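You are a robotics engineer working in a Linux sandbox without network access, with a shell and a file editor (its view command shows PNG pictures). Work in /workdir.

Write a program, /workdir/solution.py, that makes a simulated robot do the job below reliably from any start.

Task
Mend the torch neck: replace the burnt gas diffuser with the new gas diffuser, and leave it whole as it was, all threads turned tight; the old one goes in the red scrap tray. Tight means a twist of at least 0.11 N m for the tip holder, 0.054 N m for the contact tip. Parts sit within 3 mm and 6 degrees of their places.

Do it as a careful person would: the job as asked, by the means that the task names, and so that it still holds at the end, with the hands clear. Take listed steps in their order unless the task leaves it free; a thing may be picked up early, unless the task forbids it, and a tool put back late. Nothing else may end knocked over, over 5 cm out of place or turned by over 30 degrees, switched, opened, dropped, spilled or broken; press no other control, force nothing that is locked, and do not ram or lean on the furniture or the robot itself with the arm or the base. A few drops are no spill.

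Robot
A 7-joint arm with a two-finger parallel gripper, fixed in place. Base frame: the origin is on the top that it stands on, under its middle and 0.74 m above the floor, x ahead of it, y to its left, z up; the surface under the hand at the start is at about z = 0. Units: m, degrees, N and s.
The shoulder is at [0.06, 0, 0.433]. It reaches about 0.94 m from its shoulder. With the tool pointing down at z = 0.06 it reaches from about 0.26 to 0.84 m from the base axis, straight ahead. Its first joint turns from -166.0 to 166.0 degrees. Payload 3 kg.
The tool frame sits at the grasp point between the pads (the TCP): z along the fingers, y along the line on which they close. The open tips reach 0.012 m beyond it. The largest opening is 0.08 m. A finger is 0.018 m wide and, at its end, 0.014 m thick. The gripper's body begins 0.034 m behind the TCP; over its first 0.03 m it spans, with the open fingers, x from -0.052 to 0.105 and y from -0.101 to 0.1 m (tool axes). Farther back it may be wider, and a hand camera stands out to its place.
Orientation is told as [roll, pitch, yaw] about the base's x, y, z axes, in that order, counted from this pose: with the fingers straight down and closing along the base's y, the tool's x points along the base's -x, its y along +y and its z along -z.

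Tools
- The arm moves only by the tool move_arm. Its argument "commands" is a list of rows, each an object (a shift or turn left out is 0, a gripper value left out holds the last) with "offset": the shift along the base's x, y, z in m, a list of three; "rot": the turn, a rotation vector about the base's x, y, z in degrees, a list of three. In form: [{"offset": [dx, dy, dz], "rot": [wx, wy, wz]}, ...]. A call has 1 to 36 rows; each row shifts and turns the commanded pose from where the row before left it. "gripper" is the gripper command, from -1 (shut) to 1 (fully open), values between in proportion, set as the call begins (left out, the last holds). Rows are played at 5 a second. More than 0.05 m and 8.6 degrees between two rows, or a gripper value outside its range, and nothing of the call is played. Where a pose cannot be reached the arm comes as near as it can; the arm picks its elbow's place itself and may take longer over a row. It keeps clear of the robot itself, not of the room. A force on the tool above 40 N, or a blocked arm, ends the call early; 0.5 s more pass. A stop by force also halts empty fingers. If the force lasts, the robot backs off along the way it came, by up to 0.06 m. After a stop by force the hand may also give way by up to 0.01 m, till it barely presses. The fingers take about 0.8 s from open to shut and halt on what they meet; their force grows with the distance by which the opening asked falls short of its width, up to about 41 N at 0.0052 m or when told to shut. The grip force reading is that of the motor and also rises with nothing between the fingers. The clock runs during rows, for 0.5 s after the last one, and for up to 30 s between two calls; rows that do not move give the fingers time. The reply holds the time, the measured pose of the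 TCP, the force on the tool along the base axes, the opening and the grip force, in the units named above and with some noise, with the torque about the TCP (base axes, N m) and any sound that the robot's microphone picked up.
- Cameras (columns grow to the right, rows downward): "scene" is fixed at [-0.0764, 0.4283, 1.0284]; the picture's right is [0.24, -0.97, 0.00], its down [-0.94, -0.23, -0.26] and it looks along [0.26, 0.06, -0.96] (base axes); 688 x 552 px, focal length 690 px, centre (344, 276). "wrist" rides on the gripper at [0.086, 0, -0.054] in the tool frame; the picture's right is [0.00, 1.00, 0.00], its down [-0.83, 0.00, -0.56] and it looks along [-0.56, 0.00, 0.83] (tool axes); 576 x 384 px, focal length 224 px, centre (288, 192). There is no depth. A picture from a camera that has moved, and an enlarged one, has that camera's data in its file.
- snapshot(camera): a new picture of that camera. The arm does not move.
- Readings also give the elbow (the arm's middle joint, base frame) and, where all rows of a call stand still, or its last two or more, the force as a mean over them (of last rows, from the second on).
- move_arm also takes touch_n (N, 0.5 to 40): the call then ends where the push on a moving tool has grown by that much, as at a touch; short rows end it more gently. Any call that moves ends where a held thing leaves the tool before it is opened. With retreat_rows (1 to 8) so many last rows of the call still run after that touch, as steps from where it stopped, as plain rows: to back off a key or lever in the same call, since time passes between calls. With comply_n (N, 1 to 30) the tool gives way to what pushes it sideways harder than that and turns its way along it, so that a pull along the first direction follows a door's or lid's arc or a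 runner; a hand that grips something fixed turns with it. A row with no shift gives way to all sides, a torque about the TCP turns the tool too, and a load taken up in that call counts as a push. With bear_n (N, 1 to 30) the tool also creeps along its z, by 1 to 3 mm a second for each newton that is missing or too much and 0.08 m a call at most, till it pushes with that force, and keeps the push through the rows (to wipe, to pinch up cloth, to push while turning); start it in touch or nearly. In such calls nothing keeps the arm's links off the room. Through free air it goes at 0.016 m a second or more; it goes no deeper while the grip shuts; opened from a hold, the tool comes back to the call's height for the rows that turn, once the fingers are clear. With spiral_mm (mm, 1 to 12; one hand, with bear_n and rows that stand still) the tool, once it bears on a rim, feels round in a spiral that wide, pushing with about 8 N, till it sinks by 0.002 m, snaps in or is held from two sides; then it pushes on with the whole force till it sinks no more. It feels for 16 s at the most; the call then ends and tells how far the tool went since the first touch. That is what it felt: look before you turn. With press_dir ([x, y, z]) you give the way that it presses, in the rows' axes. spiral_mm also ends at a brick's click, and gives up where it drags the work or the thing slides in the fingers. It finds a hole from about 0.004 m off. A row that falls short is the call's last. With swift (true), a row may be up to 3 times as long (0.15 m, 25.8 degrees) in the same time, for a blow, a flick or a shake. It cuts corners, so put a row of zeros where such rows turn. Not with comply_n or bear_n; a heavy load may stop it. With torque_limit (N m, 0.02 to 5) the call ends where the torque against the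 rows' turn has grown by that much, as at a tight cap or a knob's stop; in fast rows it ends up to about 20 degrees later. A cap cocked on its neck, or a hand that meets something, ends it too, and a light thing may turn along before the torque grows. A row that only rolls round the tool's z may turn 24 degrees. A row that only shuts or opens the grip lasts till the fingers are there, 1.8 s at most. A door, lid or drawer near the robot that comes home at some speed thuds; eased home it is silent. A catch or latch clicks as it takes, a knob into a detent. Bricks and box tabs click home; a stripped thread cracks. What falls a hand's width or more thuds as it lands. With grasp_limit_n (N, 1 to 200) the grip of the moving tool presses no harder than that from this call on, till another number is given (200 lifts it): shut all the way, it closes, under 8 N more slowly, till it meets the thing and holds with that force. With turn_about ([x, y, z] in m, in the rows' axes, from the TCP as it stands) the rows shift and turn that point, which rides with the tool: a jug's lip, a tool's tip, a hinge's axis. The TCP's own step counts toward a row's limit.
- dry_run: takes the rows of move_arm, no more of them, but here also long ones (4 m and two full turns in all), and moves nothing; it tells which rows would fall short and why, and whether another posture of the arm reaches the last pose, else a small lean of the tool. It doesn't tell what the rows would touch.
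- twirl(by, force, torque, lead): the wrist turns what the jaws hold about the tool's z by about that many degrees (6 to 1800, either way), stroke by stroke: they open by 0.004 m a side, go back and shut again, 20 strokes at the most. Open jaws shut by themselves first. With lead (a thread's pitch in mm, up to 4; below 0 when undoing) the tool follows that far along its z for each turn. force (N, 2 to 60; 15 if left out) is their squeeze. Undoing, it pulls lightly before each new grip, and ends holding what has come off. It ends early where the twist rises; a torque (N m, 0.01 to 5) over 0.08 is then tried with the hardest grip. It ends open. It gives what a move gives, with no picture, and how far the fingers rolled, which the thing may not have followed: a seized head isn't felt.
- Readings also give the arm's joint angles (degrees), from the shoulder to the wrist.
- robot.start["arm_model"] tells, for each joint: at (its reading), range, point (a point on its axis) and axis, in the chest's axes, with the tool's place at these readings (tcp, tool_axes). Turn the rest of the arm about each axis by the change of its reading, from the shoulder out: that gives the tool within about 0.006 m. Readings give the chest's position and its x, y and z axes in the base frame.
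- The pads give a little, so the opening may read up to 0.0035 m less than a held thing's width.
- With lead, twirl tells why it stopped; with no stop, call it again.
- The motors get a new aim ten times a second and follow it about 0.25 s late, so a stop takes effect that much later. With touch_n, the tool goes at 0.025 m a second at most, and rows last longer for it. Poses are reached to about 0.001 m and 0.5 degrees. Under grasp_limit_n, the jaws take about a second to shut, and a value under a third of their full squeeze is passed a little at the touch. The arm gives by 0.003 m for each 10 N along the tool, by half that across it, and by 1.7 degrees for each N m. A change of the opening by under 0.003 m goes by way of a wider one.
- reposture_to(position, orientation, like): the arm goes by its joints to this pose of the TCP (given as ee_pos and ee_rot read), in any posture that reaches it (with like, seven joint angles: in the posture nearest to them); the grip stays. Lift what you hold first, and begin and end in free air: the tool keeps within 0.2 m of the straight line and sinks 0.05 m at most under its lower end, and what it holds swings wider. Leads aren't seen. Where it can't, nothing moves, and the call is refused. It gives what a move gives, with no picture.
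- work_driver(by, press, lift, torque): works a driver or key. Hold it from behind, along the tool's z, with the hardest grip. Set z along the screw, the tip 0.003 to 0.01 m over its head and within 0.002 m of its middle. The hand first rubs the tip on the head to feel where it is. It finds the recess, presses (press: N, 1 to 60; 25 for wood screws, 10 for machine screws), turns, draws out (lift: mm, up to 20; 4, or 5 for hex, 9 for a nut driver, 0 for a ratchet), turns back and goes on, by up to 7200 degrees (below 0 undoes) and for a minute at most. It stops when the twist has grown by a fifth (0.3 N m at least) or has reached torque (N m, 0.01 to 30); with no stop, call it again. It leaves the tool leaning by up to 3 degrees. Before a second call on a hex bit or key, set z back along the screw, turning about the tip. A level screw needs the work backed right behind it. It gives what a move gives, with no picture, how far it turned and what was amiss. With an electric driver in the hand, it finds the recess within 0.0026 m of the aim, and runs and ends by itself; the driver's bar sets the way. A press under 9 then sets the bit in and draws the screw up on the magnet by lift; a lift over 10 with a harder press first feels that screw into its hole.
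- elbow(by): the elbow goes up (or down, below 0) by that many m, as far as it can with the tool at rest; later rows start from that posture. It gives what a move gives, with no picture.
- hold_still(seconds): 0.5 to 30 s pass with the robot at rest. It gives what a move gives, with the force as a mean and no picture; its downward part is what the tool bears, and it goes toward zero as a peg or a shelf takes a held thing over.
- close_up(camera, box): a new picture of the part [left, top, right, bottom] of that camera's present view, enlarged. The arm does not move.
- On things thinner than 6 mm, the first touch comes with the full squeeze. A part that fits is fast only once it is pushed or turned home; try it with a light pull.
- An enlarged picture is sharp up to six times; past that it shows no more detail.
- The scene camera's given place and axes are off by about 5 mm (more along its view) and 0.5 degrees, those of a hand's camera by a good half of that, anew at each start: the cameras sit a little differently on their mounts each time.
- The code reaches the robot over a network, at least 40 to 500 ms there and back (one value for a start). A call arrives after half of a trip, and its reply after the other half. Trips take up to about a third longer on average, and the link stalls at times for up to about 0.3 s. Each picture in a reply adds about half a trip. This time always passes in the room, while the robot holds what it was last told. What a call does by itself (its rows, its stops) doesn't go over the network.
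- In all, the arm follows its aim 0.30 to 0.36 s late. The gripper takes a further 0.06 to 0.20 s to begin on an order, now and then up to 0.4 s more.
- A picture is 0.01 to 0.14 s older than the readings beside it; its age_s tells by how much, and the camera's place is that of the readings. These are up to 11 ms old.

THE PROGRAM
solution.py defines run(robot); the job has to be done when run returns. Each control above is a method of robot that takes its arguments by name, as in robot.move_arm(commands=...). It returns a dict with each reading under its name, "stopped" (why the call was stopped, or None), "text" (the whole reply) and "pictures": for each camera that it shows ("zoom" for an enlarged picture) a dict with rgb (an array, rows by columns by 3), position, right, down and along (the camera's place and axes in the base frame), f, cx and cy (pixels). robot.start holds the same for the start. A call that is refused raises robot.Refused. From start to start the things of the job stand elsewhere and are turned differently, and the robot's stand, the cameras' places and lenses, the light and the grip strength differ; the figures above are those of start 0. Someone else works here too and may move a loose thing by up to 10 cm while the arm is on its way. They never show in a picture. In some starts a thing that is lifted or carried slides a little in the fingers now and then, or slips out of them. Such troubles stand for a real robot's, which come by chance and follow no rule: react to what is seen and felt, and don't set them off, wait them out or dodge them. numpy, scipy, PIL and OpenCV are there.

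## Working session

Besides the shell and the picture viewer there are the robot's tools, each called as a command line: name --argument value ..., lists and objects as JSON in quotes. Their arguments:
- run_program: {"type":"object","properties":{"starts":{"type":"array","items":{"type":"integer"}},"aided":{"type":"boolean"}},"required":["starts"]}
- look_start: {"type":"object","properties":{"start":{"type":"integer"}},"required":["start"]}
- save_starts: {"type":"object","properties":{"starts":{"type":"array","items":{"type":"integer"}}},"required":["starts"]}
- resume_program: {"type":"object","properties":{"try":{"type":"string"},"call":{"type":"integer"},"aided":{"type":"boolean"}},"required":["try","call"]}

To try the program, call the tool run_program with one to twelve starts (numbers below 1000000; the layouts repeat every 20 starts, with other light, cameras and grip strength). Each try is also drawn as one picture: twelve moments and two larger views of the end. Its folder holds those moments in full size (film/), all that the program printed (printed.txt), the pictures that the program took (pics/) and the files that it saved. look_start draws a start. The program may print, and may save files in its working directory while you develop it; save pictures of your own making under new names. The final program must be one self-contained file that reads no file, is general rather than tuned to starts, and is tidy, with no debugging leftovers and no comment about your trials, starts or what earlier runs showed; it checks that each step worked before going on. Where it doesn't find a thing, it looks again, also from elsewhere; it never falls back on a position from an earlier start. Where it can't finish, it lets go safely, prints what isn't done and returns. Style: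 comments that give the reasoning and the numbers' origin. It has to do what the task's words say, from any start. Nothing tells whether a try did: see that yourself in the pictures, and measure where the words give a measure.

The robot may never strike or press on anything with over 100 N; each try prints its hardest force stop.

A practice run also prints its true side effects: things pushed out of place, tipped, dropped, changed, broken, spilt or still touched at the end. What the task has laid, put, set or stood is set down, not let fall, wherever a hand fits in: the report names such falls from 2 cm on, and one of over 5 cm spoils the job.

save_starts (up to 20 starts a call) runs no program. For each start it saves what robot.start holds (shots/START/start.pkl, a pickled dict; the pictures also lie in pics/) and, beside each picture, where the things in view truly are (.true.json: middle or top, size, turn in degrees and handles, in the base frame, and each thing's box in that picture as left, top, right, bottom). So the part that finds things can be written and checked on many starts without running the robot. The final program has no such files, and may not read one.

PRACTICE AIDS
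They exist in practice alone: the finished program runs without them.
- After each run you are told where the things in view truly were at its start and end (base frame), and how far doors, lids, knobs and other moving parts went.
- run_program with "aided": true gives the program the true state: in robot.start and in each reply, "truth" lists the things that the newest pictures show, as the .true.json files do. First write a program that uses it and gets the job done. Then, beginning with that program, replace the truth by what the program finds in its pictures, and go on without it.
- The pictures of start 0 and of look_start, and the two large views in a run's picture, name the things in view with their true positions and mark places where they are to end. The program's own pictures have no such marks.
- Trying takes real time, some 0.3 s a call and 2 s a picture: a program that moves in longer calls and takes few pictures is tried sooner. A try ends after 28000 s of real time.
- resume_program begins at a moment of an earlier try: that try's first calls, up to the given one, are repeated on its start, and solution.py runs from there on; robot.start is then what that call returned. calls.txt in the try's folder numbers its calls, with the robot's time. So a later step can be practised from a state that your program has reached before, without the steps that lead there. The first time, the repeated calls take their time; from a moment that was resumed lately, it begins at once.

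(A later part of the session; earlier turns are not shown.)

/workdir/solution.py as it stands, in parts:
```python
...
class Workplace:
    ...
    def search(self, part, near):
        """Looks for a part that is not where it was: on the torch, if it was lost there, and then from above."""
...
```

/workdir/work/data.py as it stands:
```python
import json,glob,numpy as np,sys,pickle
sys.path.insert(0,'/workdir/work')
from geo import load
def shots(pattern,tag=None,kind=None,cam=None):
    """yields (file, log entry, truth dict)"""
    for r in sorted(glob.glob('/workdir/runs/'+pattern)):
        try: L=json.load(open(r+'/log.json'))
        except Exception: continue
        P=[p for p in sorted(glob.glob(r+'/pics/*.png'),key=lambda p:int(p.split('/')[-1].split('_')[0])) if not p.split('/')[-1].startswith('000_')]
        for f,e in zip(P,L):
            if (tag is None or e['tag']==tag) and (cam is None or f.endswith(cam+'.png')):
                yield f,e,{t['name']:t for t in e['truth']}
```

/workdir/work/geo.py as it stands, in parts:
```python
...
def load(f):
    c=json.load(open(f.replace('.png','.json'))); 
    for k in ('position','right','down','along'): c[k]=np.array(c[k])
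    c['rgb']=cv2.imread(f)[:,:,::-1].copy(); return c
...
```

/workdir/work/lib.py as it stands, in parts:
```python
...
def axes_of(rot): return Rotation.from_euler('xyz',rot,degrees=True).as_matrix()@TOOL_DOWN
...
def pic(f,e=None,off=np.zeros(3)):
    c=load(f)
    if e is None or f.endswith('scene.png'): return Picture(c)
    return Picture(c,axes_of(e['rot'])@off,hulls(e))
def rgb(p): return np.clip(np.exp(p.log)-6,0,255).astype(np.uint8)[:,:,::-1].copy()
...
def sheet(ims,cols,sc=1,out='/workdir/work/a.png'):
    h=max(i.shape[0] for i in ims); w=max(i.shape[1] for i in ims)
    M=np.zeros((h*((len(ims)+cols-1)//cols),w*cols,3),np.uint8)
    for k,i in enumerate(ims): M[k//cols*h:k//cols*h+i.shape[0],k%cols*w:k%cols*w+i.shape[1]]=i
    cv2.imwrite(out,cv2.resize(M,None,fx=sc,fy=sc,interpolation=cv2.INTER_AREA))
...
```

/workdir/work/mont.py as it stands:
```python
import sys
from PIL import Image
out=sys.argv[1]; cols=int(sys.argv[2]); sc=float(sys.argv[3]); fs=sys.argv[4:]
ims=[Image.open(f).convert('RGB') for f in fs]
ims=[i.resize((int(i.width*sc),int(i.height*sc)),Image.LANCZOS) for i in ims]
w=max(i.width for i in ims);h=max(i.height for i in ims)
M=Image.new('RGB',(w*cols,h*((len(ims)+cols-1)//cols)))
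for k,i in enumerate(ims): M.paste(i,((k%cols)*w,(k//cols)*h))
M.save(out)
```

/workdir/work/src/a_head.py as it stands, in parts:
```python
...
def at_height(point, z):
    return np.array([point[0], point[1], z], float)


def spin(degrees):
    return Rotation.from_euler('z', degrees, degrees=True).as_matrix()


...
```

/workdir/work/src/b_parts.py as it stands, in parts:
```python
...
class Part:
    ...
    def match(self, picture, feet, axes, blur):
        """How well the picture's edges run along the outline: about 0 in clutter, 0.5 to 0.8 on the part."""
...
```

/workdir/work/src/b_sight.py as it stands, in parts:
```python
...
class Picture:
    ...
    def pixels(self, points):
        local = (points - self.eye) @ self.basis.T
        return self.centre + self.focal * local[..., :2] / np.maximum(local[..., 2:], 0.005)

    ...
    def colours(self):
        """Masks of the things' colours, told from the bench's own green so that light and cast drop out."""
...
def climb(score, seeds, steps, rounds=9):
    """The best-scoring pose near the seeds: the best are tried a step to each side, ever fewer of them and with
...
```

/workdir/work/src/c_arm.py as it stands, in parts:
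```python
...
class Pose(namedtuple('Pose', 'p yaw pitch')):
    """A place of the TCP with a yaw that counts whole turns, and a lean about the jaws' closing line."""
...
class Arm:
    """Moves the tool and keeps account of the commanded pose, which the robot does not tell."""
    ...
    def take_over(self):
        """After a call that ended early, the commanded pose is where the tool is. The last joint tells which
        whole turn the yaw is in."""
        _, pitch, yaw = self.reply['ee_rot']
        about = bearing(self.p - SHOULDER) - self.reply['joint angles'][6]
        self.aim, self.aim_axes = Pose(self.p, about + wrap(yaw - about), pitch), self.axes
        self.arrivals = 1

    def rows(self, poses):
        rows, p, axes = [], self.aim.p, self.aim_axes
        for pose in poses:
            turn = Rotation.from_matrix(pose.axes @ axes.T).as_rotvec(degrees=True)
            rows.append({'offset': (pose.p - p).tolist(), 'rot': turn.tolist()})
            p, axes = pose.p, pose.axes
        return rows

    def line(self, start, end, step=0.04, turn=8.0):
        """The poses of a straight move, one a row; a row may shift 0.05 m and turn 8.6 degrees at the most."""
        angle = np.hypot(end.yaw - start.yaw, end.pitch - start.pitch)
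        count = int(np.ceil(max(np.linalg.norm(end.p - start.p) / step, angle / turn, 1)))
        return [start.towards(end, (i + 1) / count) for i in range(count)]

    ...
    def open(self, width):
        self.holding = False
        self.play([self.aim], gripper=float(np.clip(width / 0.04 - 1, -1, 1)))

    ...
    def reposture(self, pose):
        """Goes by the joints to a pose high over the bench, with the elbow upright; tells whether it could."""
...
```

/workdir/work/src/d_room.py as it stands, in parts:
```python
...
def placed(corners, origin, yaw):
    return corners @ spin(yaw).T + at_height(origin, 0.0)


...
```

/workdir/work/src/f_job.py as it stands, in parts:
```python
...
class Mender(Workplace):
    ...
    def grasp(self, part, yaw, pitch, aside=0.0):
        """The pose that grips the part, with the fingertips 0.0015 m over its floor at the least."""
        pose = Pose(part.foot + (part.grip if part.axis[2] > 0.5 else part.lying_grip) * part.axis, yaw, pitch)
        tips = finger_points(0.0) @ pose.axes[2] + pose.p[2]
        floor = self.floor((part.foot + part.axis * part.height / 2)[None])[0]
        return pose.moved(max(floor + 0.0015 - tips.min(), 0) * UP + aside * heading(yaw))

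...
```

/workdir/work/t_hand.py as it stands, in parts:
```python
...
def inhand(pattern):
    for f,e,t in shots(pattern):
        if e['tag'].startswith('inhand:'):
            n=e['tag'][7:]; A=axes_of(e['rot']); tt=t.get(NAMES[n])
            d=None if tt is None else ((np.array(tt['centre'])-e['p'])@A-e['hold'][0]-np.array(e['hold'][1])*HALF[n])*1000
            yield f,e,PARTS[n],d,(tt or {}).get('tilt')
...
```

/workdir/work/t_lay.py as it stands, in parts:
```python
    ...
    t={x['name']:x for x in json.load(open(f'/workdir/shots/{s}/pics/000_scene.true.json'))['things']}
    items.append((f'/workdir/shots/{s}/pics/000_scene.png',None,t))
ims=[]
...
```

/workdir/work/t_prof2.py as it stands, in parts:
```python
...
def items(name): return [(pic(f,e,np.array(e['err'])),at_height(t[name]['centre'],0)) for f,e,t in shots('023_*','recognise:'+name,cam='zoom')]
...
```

View /workdir/work/a.png

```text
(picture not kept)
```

```bash
cd /workdir
cat shots/8/pics/*scene.json | head -30 | tr -d '\n '; echo; python3 work/mont.py work/a.png 2 1.2 shots/8/pics/000_scene.png shots/8/pics/000_wrist.png runs/025_start8/film/$(ls runs/025_start8/film | head -1) runs/025_start8/film/$(ls runs/025_start8/film | tail -1); ls runs/025_start8/film; python3 -c "
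import pickle,numpy as np
d=pickle.load(open('shots/8/start.pkl','rb')); print(d['arm_model'])
for s in range(20): print(s,np.round(pickle.load(open(f'shots/{s}/start.pkl','rb'))['pictures']['scene']['position'],2),end='; ')"
```

```text
{"position":[-0.188,0.7725,1.0619],"right":[-0.659,-0.7521,0.0],"down":[-0.7336,0.6428,-0.2206],"along":[0.1659,-0.1453,-0.9754],"f":572.6,"cx":344.0,"cy":276.0,"age_s":0.091}
00_0s.png
01_5s.png
02_5s.png
03_10s.png
04_16s.png
05_16s.png
06_21s.png
07_21s.png
08_26s.png
09_31s.png
10_31s.png
11_34s.png
{'at': [69.78, -30.91, 54.66, 136.26, 27.42, 65.52, 108.11], 'range': [[-164.0, 164.0], [-99.0, 99.0], [-164.0, 164.0], [6.0, 174.0], [-164.0, 164.0], [-33.0, 179.0], [-209.0, 119.0]], 'point': [[0.06, 0.0, 0.0], [0.06, 0.0, 0.0], [0.0039, -0.1523, 0.2712], [-0.0451, -0.0906, 0.2957], [-0.1991, 0.2586, 0.2032], [-0.1991, 0.2586, 0.2032], [-0.2264, 0.3423, 0.0962]], 'axis': [[0.0, 0.0, 1.0], [-0.9384, 0.3456, 0.0], [-0.1775, -0.482, 0.858], [-0.7846, -0.4569, -0.419], [-0.2824, 0.8651, -0.4145], [-0.9506, -0.3103, 0.0], [0.0, 0.0, -1.0]], 'slides': [False, False, False, False, False, False, False], 'tcp': [-0.2264, 0.3423, -0.0038], 'tool_axes': [[-1.0, 0.0005, 0.0], [0.0005, 1.0, 0.0], [0.0, 0.0, -1.0]]}
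0 [-0.08  0.43  1.03]; 1 [0.05 0.67 1.12]; 2 [ 1.16 -0.1   0.7 ]; 3 [0.05 0.29 1.04]; 4 [-0.08  0.32  1.  ]; 5 [-0.19  0.75  1.36]; 6 [-0.31  1.33  0.95]; 7 [-0.11  0.37  1.  ]; 8 [-0.19  0.77  1.06]; 9 [ 0.74 -0.03  1.07]; 10 [ 1.12 -0.58  0.9 ]; 11 [-0.04  0.6   1.02]; 12 [-0.06  0.42  0.99]; 13 [0.68 0.57 1.05]; 14 [-0.22  1.15  0.74]; 15 [0.01 0.52 1.15]; 16 [0.47 0.59 1.03]; 17 [0.02 0.6  1.02]; 18 [0.55 0.55 1.01]; 19 [0.31 0.5  1.05]; 
```

View /workdir/work/a.png

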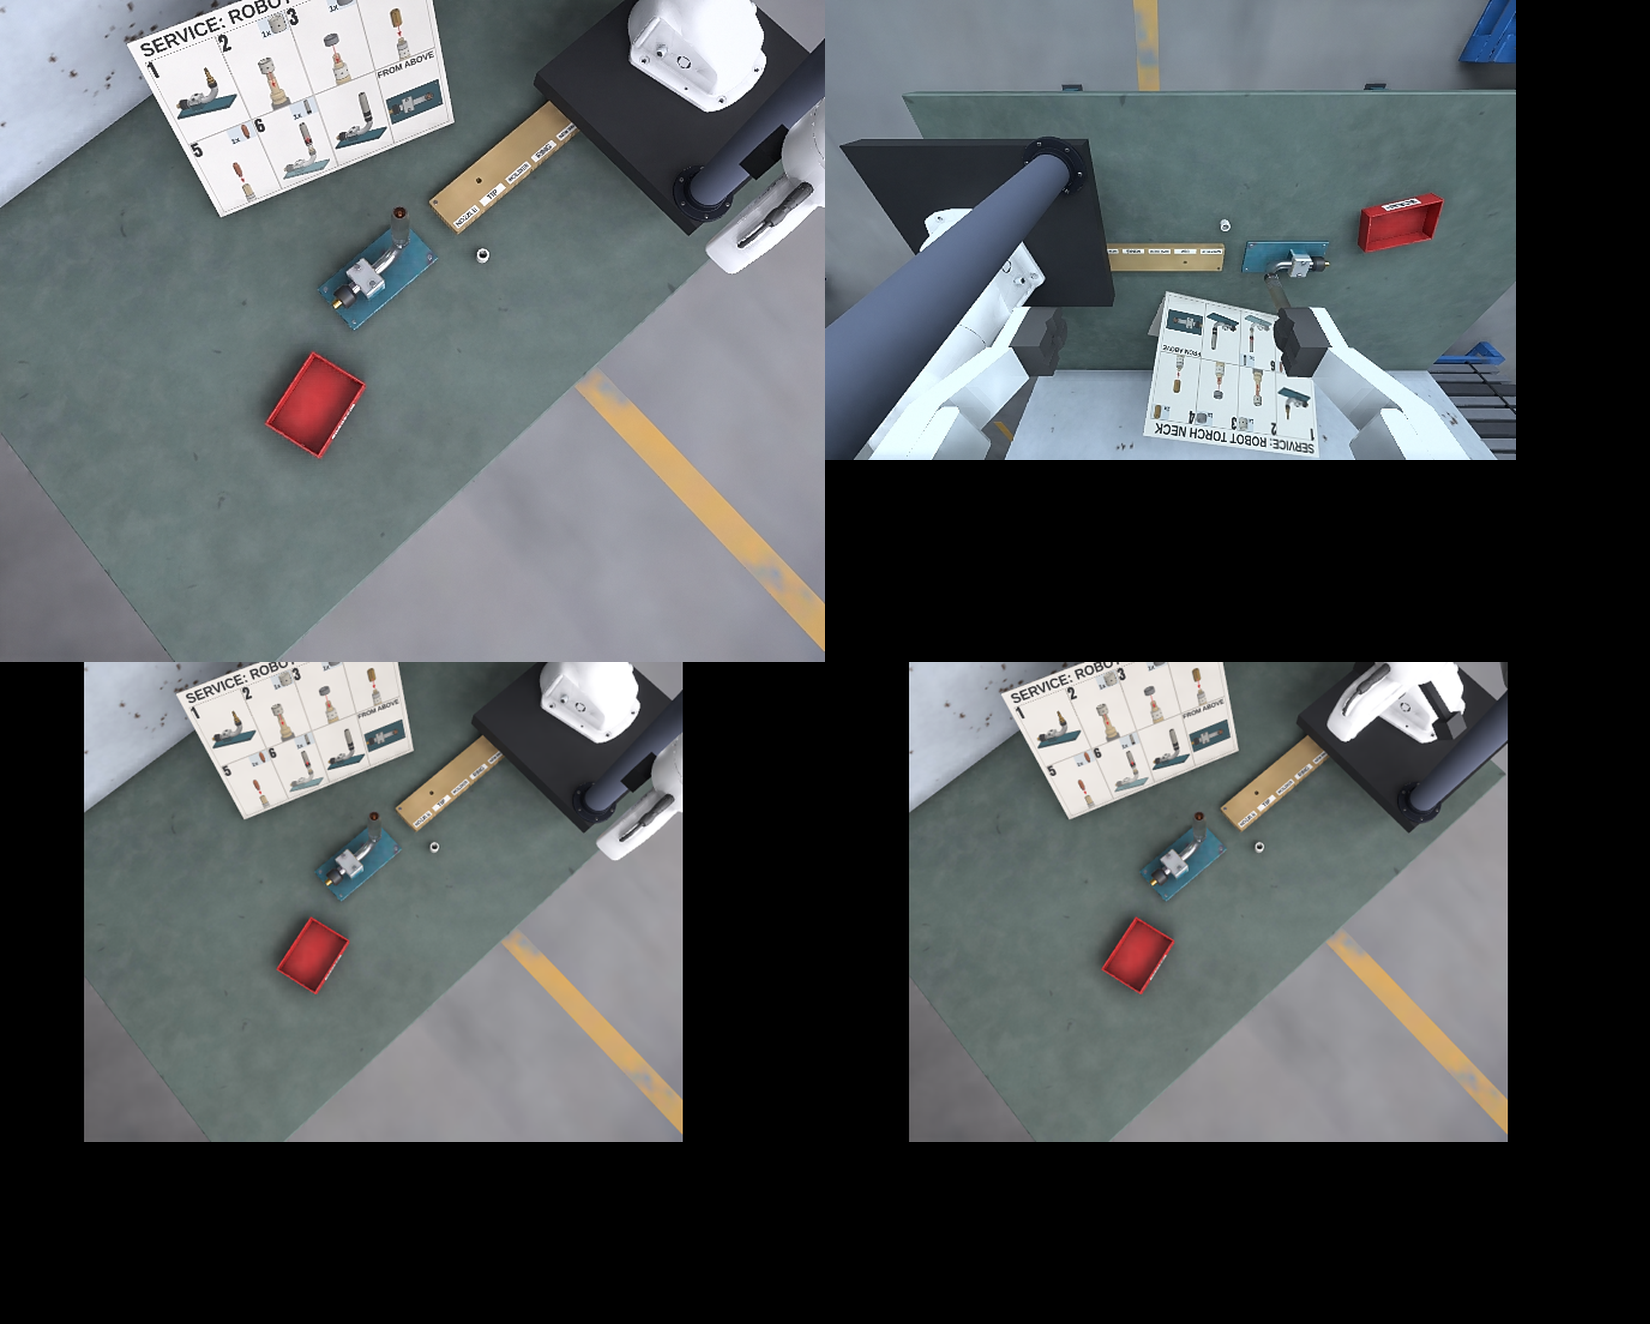

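```bash
cd /workdir/work; cat > t_post.py <<'E'
from lib import *
ims=[]
for s in (2,6,10,14,8,5):
    p=pic(f'/workdir/shots/{s}/pics/000_scene.png'); im=rgb(p)
    for z in np.arange(.1,1.25,.1):
        u,v=p.pixels(np.array([-.15,.18,z]))
        if abs(u)<2000 and abs(v)<2000: cv2.circle(im,(int(u),int(v)),2,(0,255,255),-1); cv2.putText(im,f'{z:.1f}',(int(u)+4,int(v)),0,.35,(0,255,255))
    ims.append(im)
sheet(ims,3,.85)
E
python3 t_post.py
```

```text
(no output)
```

View /workdir/work/a.png

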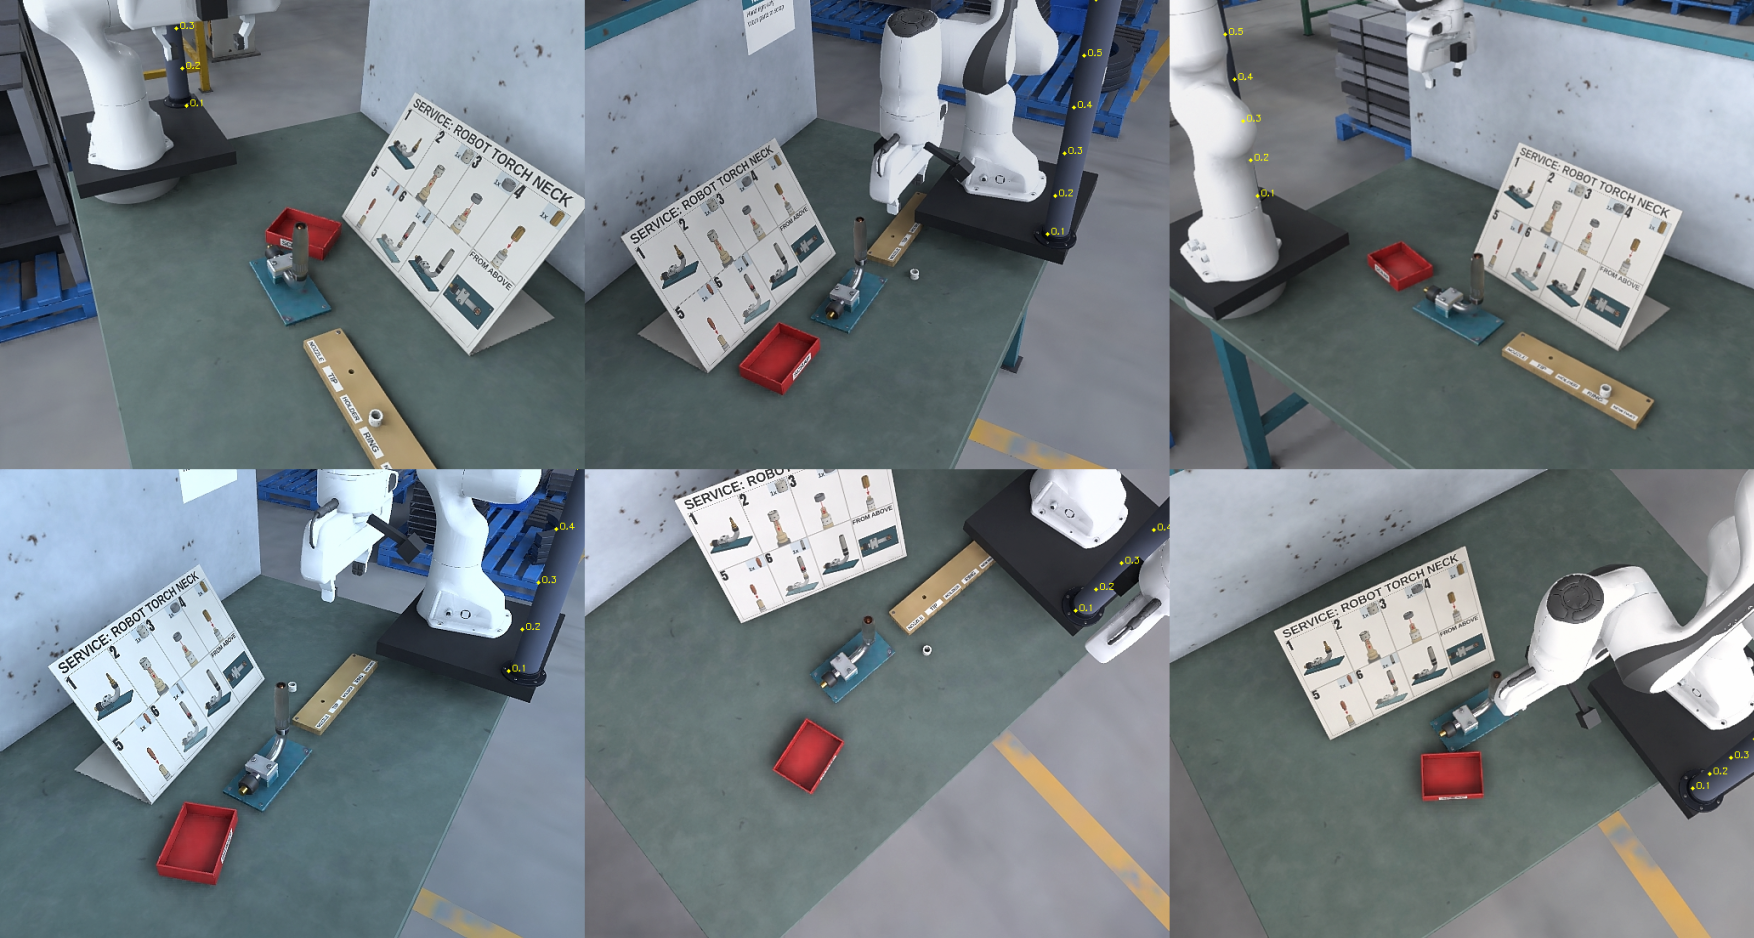

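```bash
cd /workdir; cat work/src/a_head.py work/src/c_arm.py work/src/d_room.py > solution.py; cat >> solution.py <<'E'
def run(robot):
    arm=Arm(robot); a=arm.aim
    def dry(name,*way):
        poses=[]; s=a
        for g in way: poses+=arm.line(s,g,.06,20); s=g
        poses=[poses[i] for i in np.unique(np.linspace(0,len(poses)-1,34).round().astype(int))]
        t=robot.dry_run(commands=arm.rows(poses))['text']
        import re
        m=re.search(r'row (\d+):([^;]*)',t)
        print(name,'OK' if not m else (poses[int(m[1])-1].p.round(2).tolist(),m[2][:40]))
    G=Pose(np.array([.3,.4,.44]),0,0)
    for z in (.43,.55,.65,.75,.85):
        for yaw in (0,130):
            dry(f'z{z} yaw{yaw}',Pose(at_height(a.p,z),yaw,0),Pose(at_height(G.p,z),yaw,0),G._replace(yaw=yaw))
    for z in (.6,.75):
      for pitch in (-45,-90):
        dry(f'z{z} pitch{pitch}',Pose(at_height(a.p,z),130,pitch),Pose(at_height(G.p,z),50,pitch),G._replace(yaw=50))
    for p in ([-.226,.342,.6],[-.226,.342,.8],[-.1,.3,.7],[0,.2,.8],[-.3,0,.45],[.06,.3,.8],[.3,.3,.45]):
        try:
            r=robot.reposture_to(position=p,orientation=[0,0,45]); print('REP',p,r['joint angles'],r['elbow'])
        except robot.Refused as e: print('no',p,e)
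    s=robot.snapshot(camera='scene')
E
```

```text
(no output)
```

run_program --starts '[8]' --aided true

```text
start 8: the program ran to its end; ended at 23 s after 22 calls; force stops 1, the hardest at 40 N; side effects: none; picture: runs/026_start8/film.png
truly, at the start (base frame, m): new gas diffuser middle [0.0, 0.455, 0.008], turned 132.0 degrees; contact tip middle [0.09, 0.55, 0.161], turned -90.0 degrees; gas nozzle middle [0.09, 0.55, 0.133], turned -90.0 degrees; red scrap tray top [-0.007, 0.809, 0.004], turned -73.0 degrees
truly, at the end (base frame, m): new gas diffuser middle [0.0, 0.455, 0.008], turned 132.0 degrees; contact tip middle [0.09, 0.55, 0.161], turned -90.0 degrees; gas nozzle middle [0.09, 0.55, 0.133], turned -90.0 degrees; red scrap tray top [-0.007, 0.809, 0.004], turned -73.0 degrees; leaflet middle [0.361, 0.5, 0.133], turned -108.0 degrees
z0.43 yaw0 ([0.01, 0.37, 0.43], " the arm would meet the robot's body")
z0.43 yaw130 ([-0.05, 0.36, 0.43], " the arm would meet the robot's body")
z0.55 yaw0 ([-0.05, 0.36, 0.55], " the arm would meet the robot's body")
z0.55 yaw130 ([-0.05, 0.36, 0.55], " the arm would meet the robot's body")
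z0.65 yaw0 ([-0.23, 0.34, 0.65], " the arm would meet the robot's body")
z0.65 yaw130 ([-0.23, 0.34, 0.65], " the arm would meet the robot's body")
z0.75 yaw0 ([-0.23, 0.34, 0.64], " the arm would meet the robot's body")
z0.75 yaw130 ([-0.23, 0.34, 0.66], " the arm would meet the robot's body")
z0.85 yaw0 ([-0.23, 0.34, 0.69], " the arm would meet the robot's body")
z0.85 yaw130 ([-0.23, 0.34, 0.64], " the arm would meet the robot's body")
z0.6 pitch-45 ([-0.23, 0.34, 0.55], " the arm would meet the robot's body")
z0.6 pitch-90 ([-0.23, 0.34, 0.54], " the arm would meet the robot's body")
z0.75 pitch-45 ([-0.23, 0.34, 0.66], " the arm would meet the robot's body")
z0.75 pitch-90 ([-0.23, 0.34, 0.67], " the arm would meet the robot's body")
REP [-0.226, 0.342, 0.6] [83.7, -26.5, 36.1, 114.7, 15.4, 87.3, 70.9] [0.0008, -0.0771, 0.7468]
REP [-0.226, 0.342, 0.8] [21.1, -35.0, 59.3, 63.6, 38.9, 128.7, 57.1] [-0.1002, 0.0139, 0.7169]
no [-0.1, 0.3, 0.7] it found no way there; nothing moved
REP [0, 0.2, 0.8] [98.9, -42.3, 2.8, 98.0, 2.2, 124.1, 57.4] [0.0796, -0.1513, 0.723]
REP [-0.3, 0, 0.45] [101.2, -76.9, 55.0, 143.5, 54.0, 98.7, 85.9] [0.0525, -0.3036, 0.5514]
REP [0.06, 0.3, 0.8] [83.9, -85.6, 23.5, 127.9, 16.6, 77.2, 43.5] [-0.0065, -0.3031, 0.5336]
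REP [0.3, 0.3, 0.45] [146.5, -94.2, -54.9, 137.7, -65.2, 116.1, 63.8] [0.3621, -0.1223, 0.4556]
```

```bash
cd /workdir; tail -9 runs/026_start8/calls.txt; cat work/src/a_head.py work/src/c_arm.py work/src/d_room.py > solution.py; cat >> solution.py <<'E'
def run(robot):
    arm=Arm(robot); a=arm.aim
    goal=Pose(np.array([.065,.395,.44]),80,0)
    def rep(p,yaw,like=None):
        try:
            k={} if like is None else dict(like=like)
            r=robot.reposture_to(position=list(map(float,p)),orientation=[0,0,yaw],**k); print('REP',p,yaw,r['ee_pos'],r['joint angles'],r['elbow'],r['stopped'],r['time_s']); arm.reply=r; arm.take_over(); return True
        except robot.Refused as e: print('no',p,yaw,e)
    def fin():
        if arm.reposture(goal): print('DONE',arm.reply['joint angles'],arm.reply['stopped']); return True
    for p in ([.06,.2,.7],[.06,.2,.8],[-.05,.15,.75],[-.1,.1,.7],[-.2,.05,.6],[-.2,.05,.7]):
        if rep(p,80,[90,-40,0,100,0,120,10]):
            if fin(): return
    rep([-.226,.342,.8],45)
    if fin(): return
    rep([0,.2,.8],45)
    fin()
E
```

```text
13 3.0 s dry_run
14 3.2 s dry_run
15 5.1 s reposture_to
16 8.6 s reposture_to
17 14.3 s reposture_to
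18 17.2 s reposture_to
19 19.5 s reposture_to
20 22.8 s reposture_to
21 23.1 s snapshot
```

run_program --starts '[8]' --aided true

```text
start 8: the program ran to its end; ended at 8 s after 6 calls; force stops 0; side effects: none; picture: runs/027_start8/film.png
truly, at the start (base frame, m): new gas diffuser middle [0.0, 0.455, 0.008], turned 132.0 degrees; contact tip middle [0.09, 0.55, 0.161], turned -90.0 degrees; gas nozzle middle [0.09, 0.55, 0.133], turned -90.0 degrees; red scrap tray top [-0.007, 0.809, 0.004], turned -73.0 degrees
truly, at the end (base frame, m): new gas diffuser middle [0.0, 0.455, 0.008], turned 132.0 degrees; contact tip middle [0.09, 0.55, 0.161], turned -90.0 degrees; gas nozzle middle [0.09, 0.55, 0.133], turned -90.0 degrees; red scrap tray top [-0.007, 0.809, 0.004], turned -73.0 degrees
no [0.06, 0.2, 0.7] 80 it found no way there; nothing moved
no [0.06, 0.2, 0.8] 80 it found no way there; nothing moved
no [-0.05, 0.15, 0.75] 80 it found no way there; nothing moved
no [-0.1, 0.1, 0.7] 80 it found no way there; nothing moved
REP [-0.2, 0.05, 0.6] 80 [-0.2005, 0.0499, 0.5999] [115.6, -63.4, 26.7, 135.3, 24.4, 104.0, 54.4] [0.1328, -0.2431, 0.6418] None 4.1
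DONE [61.5, -30.4, 25.3, 144.6, 14.0, 64.0, -2.5] None
```

```bash
cd /workdir/work
cat > t_wall.py <<'E'
from lib import *
for s in range(20):
    p=pic(f'/workdir/shots/{s}/pics/000_scene.png')
    for r in sorted(glob.glob(f'/workdir/runs/02[1235]_start{s}/log.json')):
        L=json.load(open(r)); pl=L[-1].get('places') if L else None
    else:
        if not glob.glob(f'/workdir/runs/02[35]_start{s}/log.json') or not pl or 'white' not in pl: continue
    T=np.array(pl['teal']); lf=(at_height(pl['white'],0)-at_height(T,0))@spin(T[2]); side=np.sign(lf[1]); out=[]
    for sg in (side,-side):
        ends=[]
        for u in np.arange(-.5,.55,.1):
            v=np.arange(.05,1,.005)*sg; P=placed(np.column_stack([0*v+u,v,0*v]),T,T[2])
            b=p.at(cv2.erode(p.colours['bench'],np.ones((5,5))),P)>.5; vis=p.at(p.visible,P)>.5
            if b.any() and vis[min(np.where(b)[0].max()+6,len(v)-1)]: ends.append(abs(v[np.where(b)[0].max()]))
        out.append(np.round(sorted(ends)[-4:],2).tolist())
    print(s,'leaflet',lf[:2].round(2),'wall side',out[0],'front',out[1])
E
python3 t_wall.py
cat > t_hand3.py <<'E'
from t_hand import *
def fit_in_hand(part,picture,p,A,foot,axis):
    at=foot-axis*(foot@axis); long=part.height>.03
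    def posed(q):
        axes=Rotation.from_euler('y',q[:,1:2],degrees=True).apply(axis)
        return p+(at+(foot@axis-q[:,:1])*axes+q[:,2:]*[0,1,0])@A.T,axes@A.T
    sharp=picture.focal/.1
    seeds=np.array(list(product(np.arange(-.002,part.height-part.grip+.013,.002),range(-40,41,4) if long else (0,),(0,))))
    q,score=climb(lambda q,share: part.match(picture,*posed(q),sharp*max(.001*share,.00025)),seeds,[.0015,3*long,.0006])
    return score,q
R={}
for f,e,part,d,tilt in inhand('025_*'):
    p=pic(f,e,np.array(e['err'])); A=axes_of(e['rot']); foot,axis=map(np.array,e['hold'])
    p.visible[:]=1
    s,q=fit_in_hand(part,p,np.array(e['p']),A,foot,axis)
    R.setdefault(part.name,[]).append(f"{s:.2f}:{q[0]*1000:.1f}({d[2]:.1f})"+(f"/{q[1]:.0f}({tilt})" if part.height>.03 else ''))
for k,v in R.items(): print(k,' '.join(v))
E
python3 t_hand3.py
```

```text
0 leaflet [ 0.02 -0.22] wall side [0.28, 0.3, 0.41, 0.41] front [0.32, 0.33, 0.33, 0.33]
1 leaflet [ 0.15 -0.26] wall side [0.3, 0.34, 0.49, 0.49] front [0.32, 0.32, 0.33, 0.33]
2 leaflet [-0.01 -0.2 ] wall side [0.19, 0.28, 0.39, 0.49] front [0.33, 0.33, 0.33, 0.34]
3 leaflet [-0.03 -0.29] wall side [0.27, 0.29, 0.32, 0.47] front [0.06]
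4 leaflet [ 0.02 -0.23] wall side [0.25, 0.29, 0.46, 0.47] front [0.33, 0.33, 0.33, 0.33]
5 leaflet [ 0.14 -0.11] wall side [0.49, 0.49, 0.5, 0.5] front [0.33, 0.33, 0.33, 0.33]
6 leaflet [ 0.14 -0.13] wall side [0.44, 0.45, 0.46, 0.47] front [0.34, 0.34, 0.34, 0.34]
7 leaflet [ 0.07 -0.13] wall side [0.13, 0.14, 0.21, 0.45] front [0.33, 0.33, 0.33, 0.33]
9 leaflet [ 0.14 -0.2 ] wall side [0.2, 0.23, 0.48, 0.48] front [0.34, 0.34, 0.34, 0.34]
10 leaflet [-0.06 -0.15] wall side [0.47, 0.47, 0.47, 0.47] front [0.35, 0.35, 0.35, 0.35]
11 leaflet [ 0.12 -0.18] wall side [0.16, 0.17, 0.18, 0.48] front [0.33, 0.33, 0.33, 0.33]
12 leaflet [ 0.08 -0.18] wall side [0.2, 0.28, 0.3, 0.48] front [0.06, 0.34, 0.34, 0.34]
13 leaflet [ 0.09 -0.19] wall side [0.16, 0.19, 0.22, 0.25] front [0.31, 0.31, 0.32, 0.32]
14 leaflet [ 0.02 -0.15] wall side [0.28, 0.41, 0.45, 0.46] front [0.35, 0.35, 0.35, 0.35]
nozzle 0.73:1.0(0.2)/-0(0) 0.59:1.0(0.2)/-1(1) 0.63:3.5(2.7)/0(1) 0.60:0.7(0.0)/-1(0) 0.63:0.7(-0.5)/-0(0) 0.65:0.7(-0.9)/-0(0) 0.59:0.9(-0.0)/-1(1) 0.71:0.8(-0.3)/-1(0) 0.60:1.0(-0.1)/-0(0) 0.65:0.8(0.0)/-1(0) 0.65:0.9(-0.8)/-1(0) 0.66:30.2(25.4)/-16(12) 0.64:4.8(0.7)/-9(5) 0.58:1.1(-0.5)/-1(1) 0.70:2.6(1.8)/3(4) 0.54:0.8(-0.5)/-0(0) 0.50:2.0(-0.3)/5(0) 0.52:0.5(-0.4)/-1(1) 0.71:0.2(-0.4)/0(0) 0.73:0.3(-0.3)/-0(1) 0.51:28.2(26.8)/-7(3)
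tip holder 0.65:1.3(1.3)/-3(0) 0.72:-0.5(0.4)/-4(0) 0.73:1.7(1.8)/-2(0) 0.71:0.6(1.4)/-3(0) 0.69:1.2(0.5)/-0(1) 0.79:0.4(-0.3)/-1(0) 0.73:1.4(0.9)/0(0) 0.71:2.9(2.4)/-2(0) 0.71:3.4(2.0)/-0(0) 0.74:0.4(-0.5)/2(0) 0.66:26.7(27.5)/-2(1) 0.65:0.8(1.8)/-4(0) 0.71:1.9(1.1)/-2(1) 0.65:2.4(2.5)/-3(1) 0.74:0.4(0.1)/0(0) 0.62:0.1(0.6)/-2(0) 0.68:0.2(-0.4)/1(0) 0.62:0.7(1.1)/-2(0) 0.66:1.0(-0.6)/-3(0) 0.74:-0.3(-1.0)/-7(0)
spatter ring 0.52:0.6(-0.1) 0.54:1.3(-0.2) 0.46:1.9(-0.2) 0.59:-0.1(-0.8) 0.65:0.5(-0.6) 0.59:1.2(-0.7) 0.58:1.0(0.2) 0.52:3.1(2.1) 0.49:3.3(1.9) 0.57:0.5(-0.9) 0.66:0.9(0.0) 0.58:0.5(-0.3) 0.49:0.2(-0.3) 0.67:0.4(-0.4) 0.73:0.1(-0.7) 0.71:0.0(-0.5) 0.61:0.1(-0.1) 0.70:0.9(-0.6)
burnt diffuser 0.63:0.8(-0.5) 0.60:0.6(-0.6) 0.68:-0.3(-0.5) 0.66:0.4(-0.7) 0.65:0.8(-1.0) 0.65:0.8(-0.1) 0.58:1.6(0.8) 0.62:0.8(-0.3) 0.60:0.8(-0.1) 0.57:1.5(-0.5) 0.68:-0.5(-0.9) 0.68:1.1(-0.1)
new diffuser 0.50:0.8(-0.3) 0.63:0.5(-0.5) 0.53:0.4(-0.5) 0.65:1.0(0.1) 0.53:0.4(0.0) 0.66:0.6(0.1) 0.54:-0.1(0.3)
```

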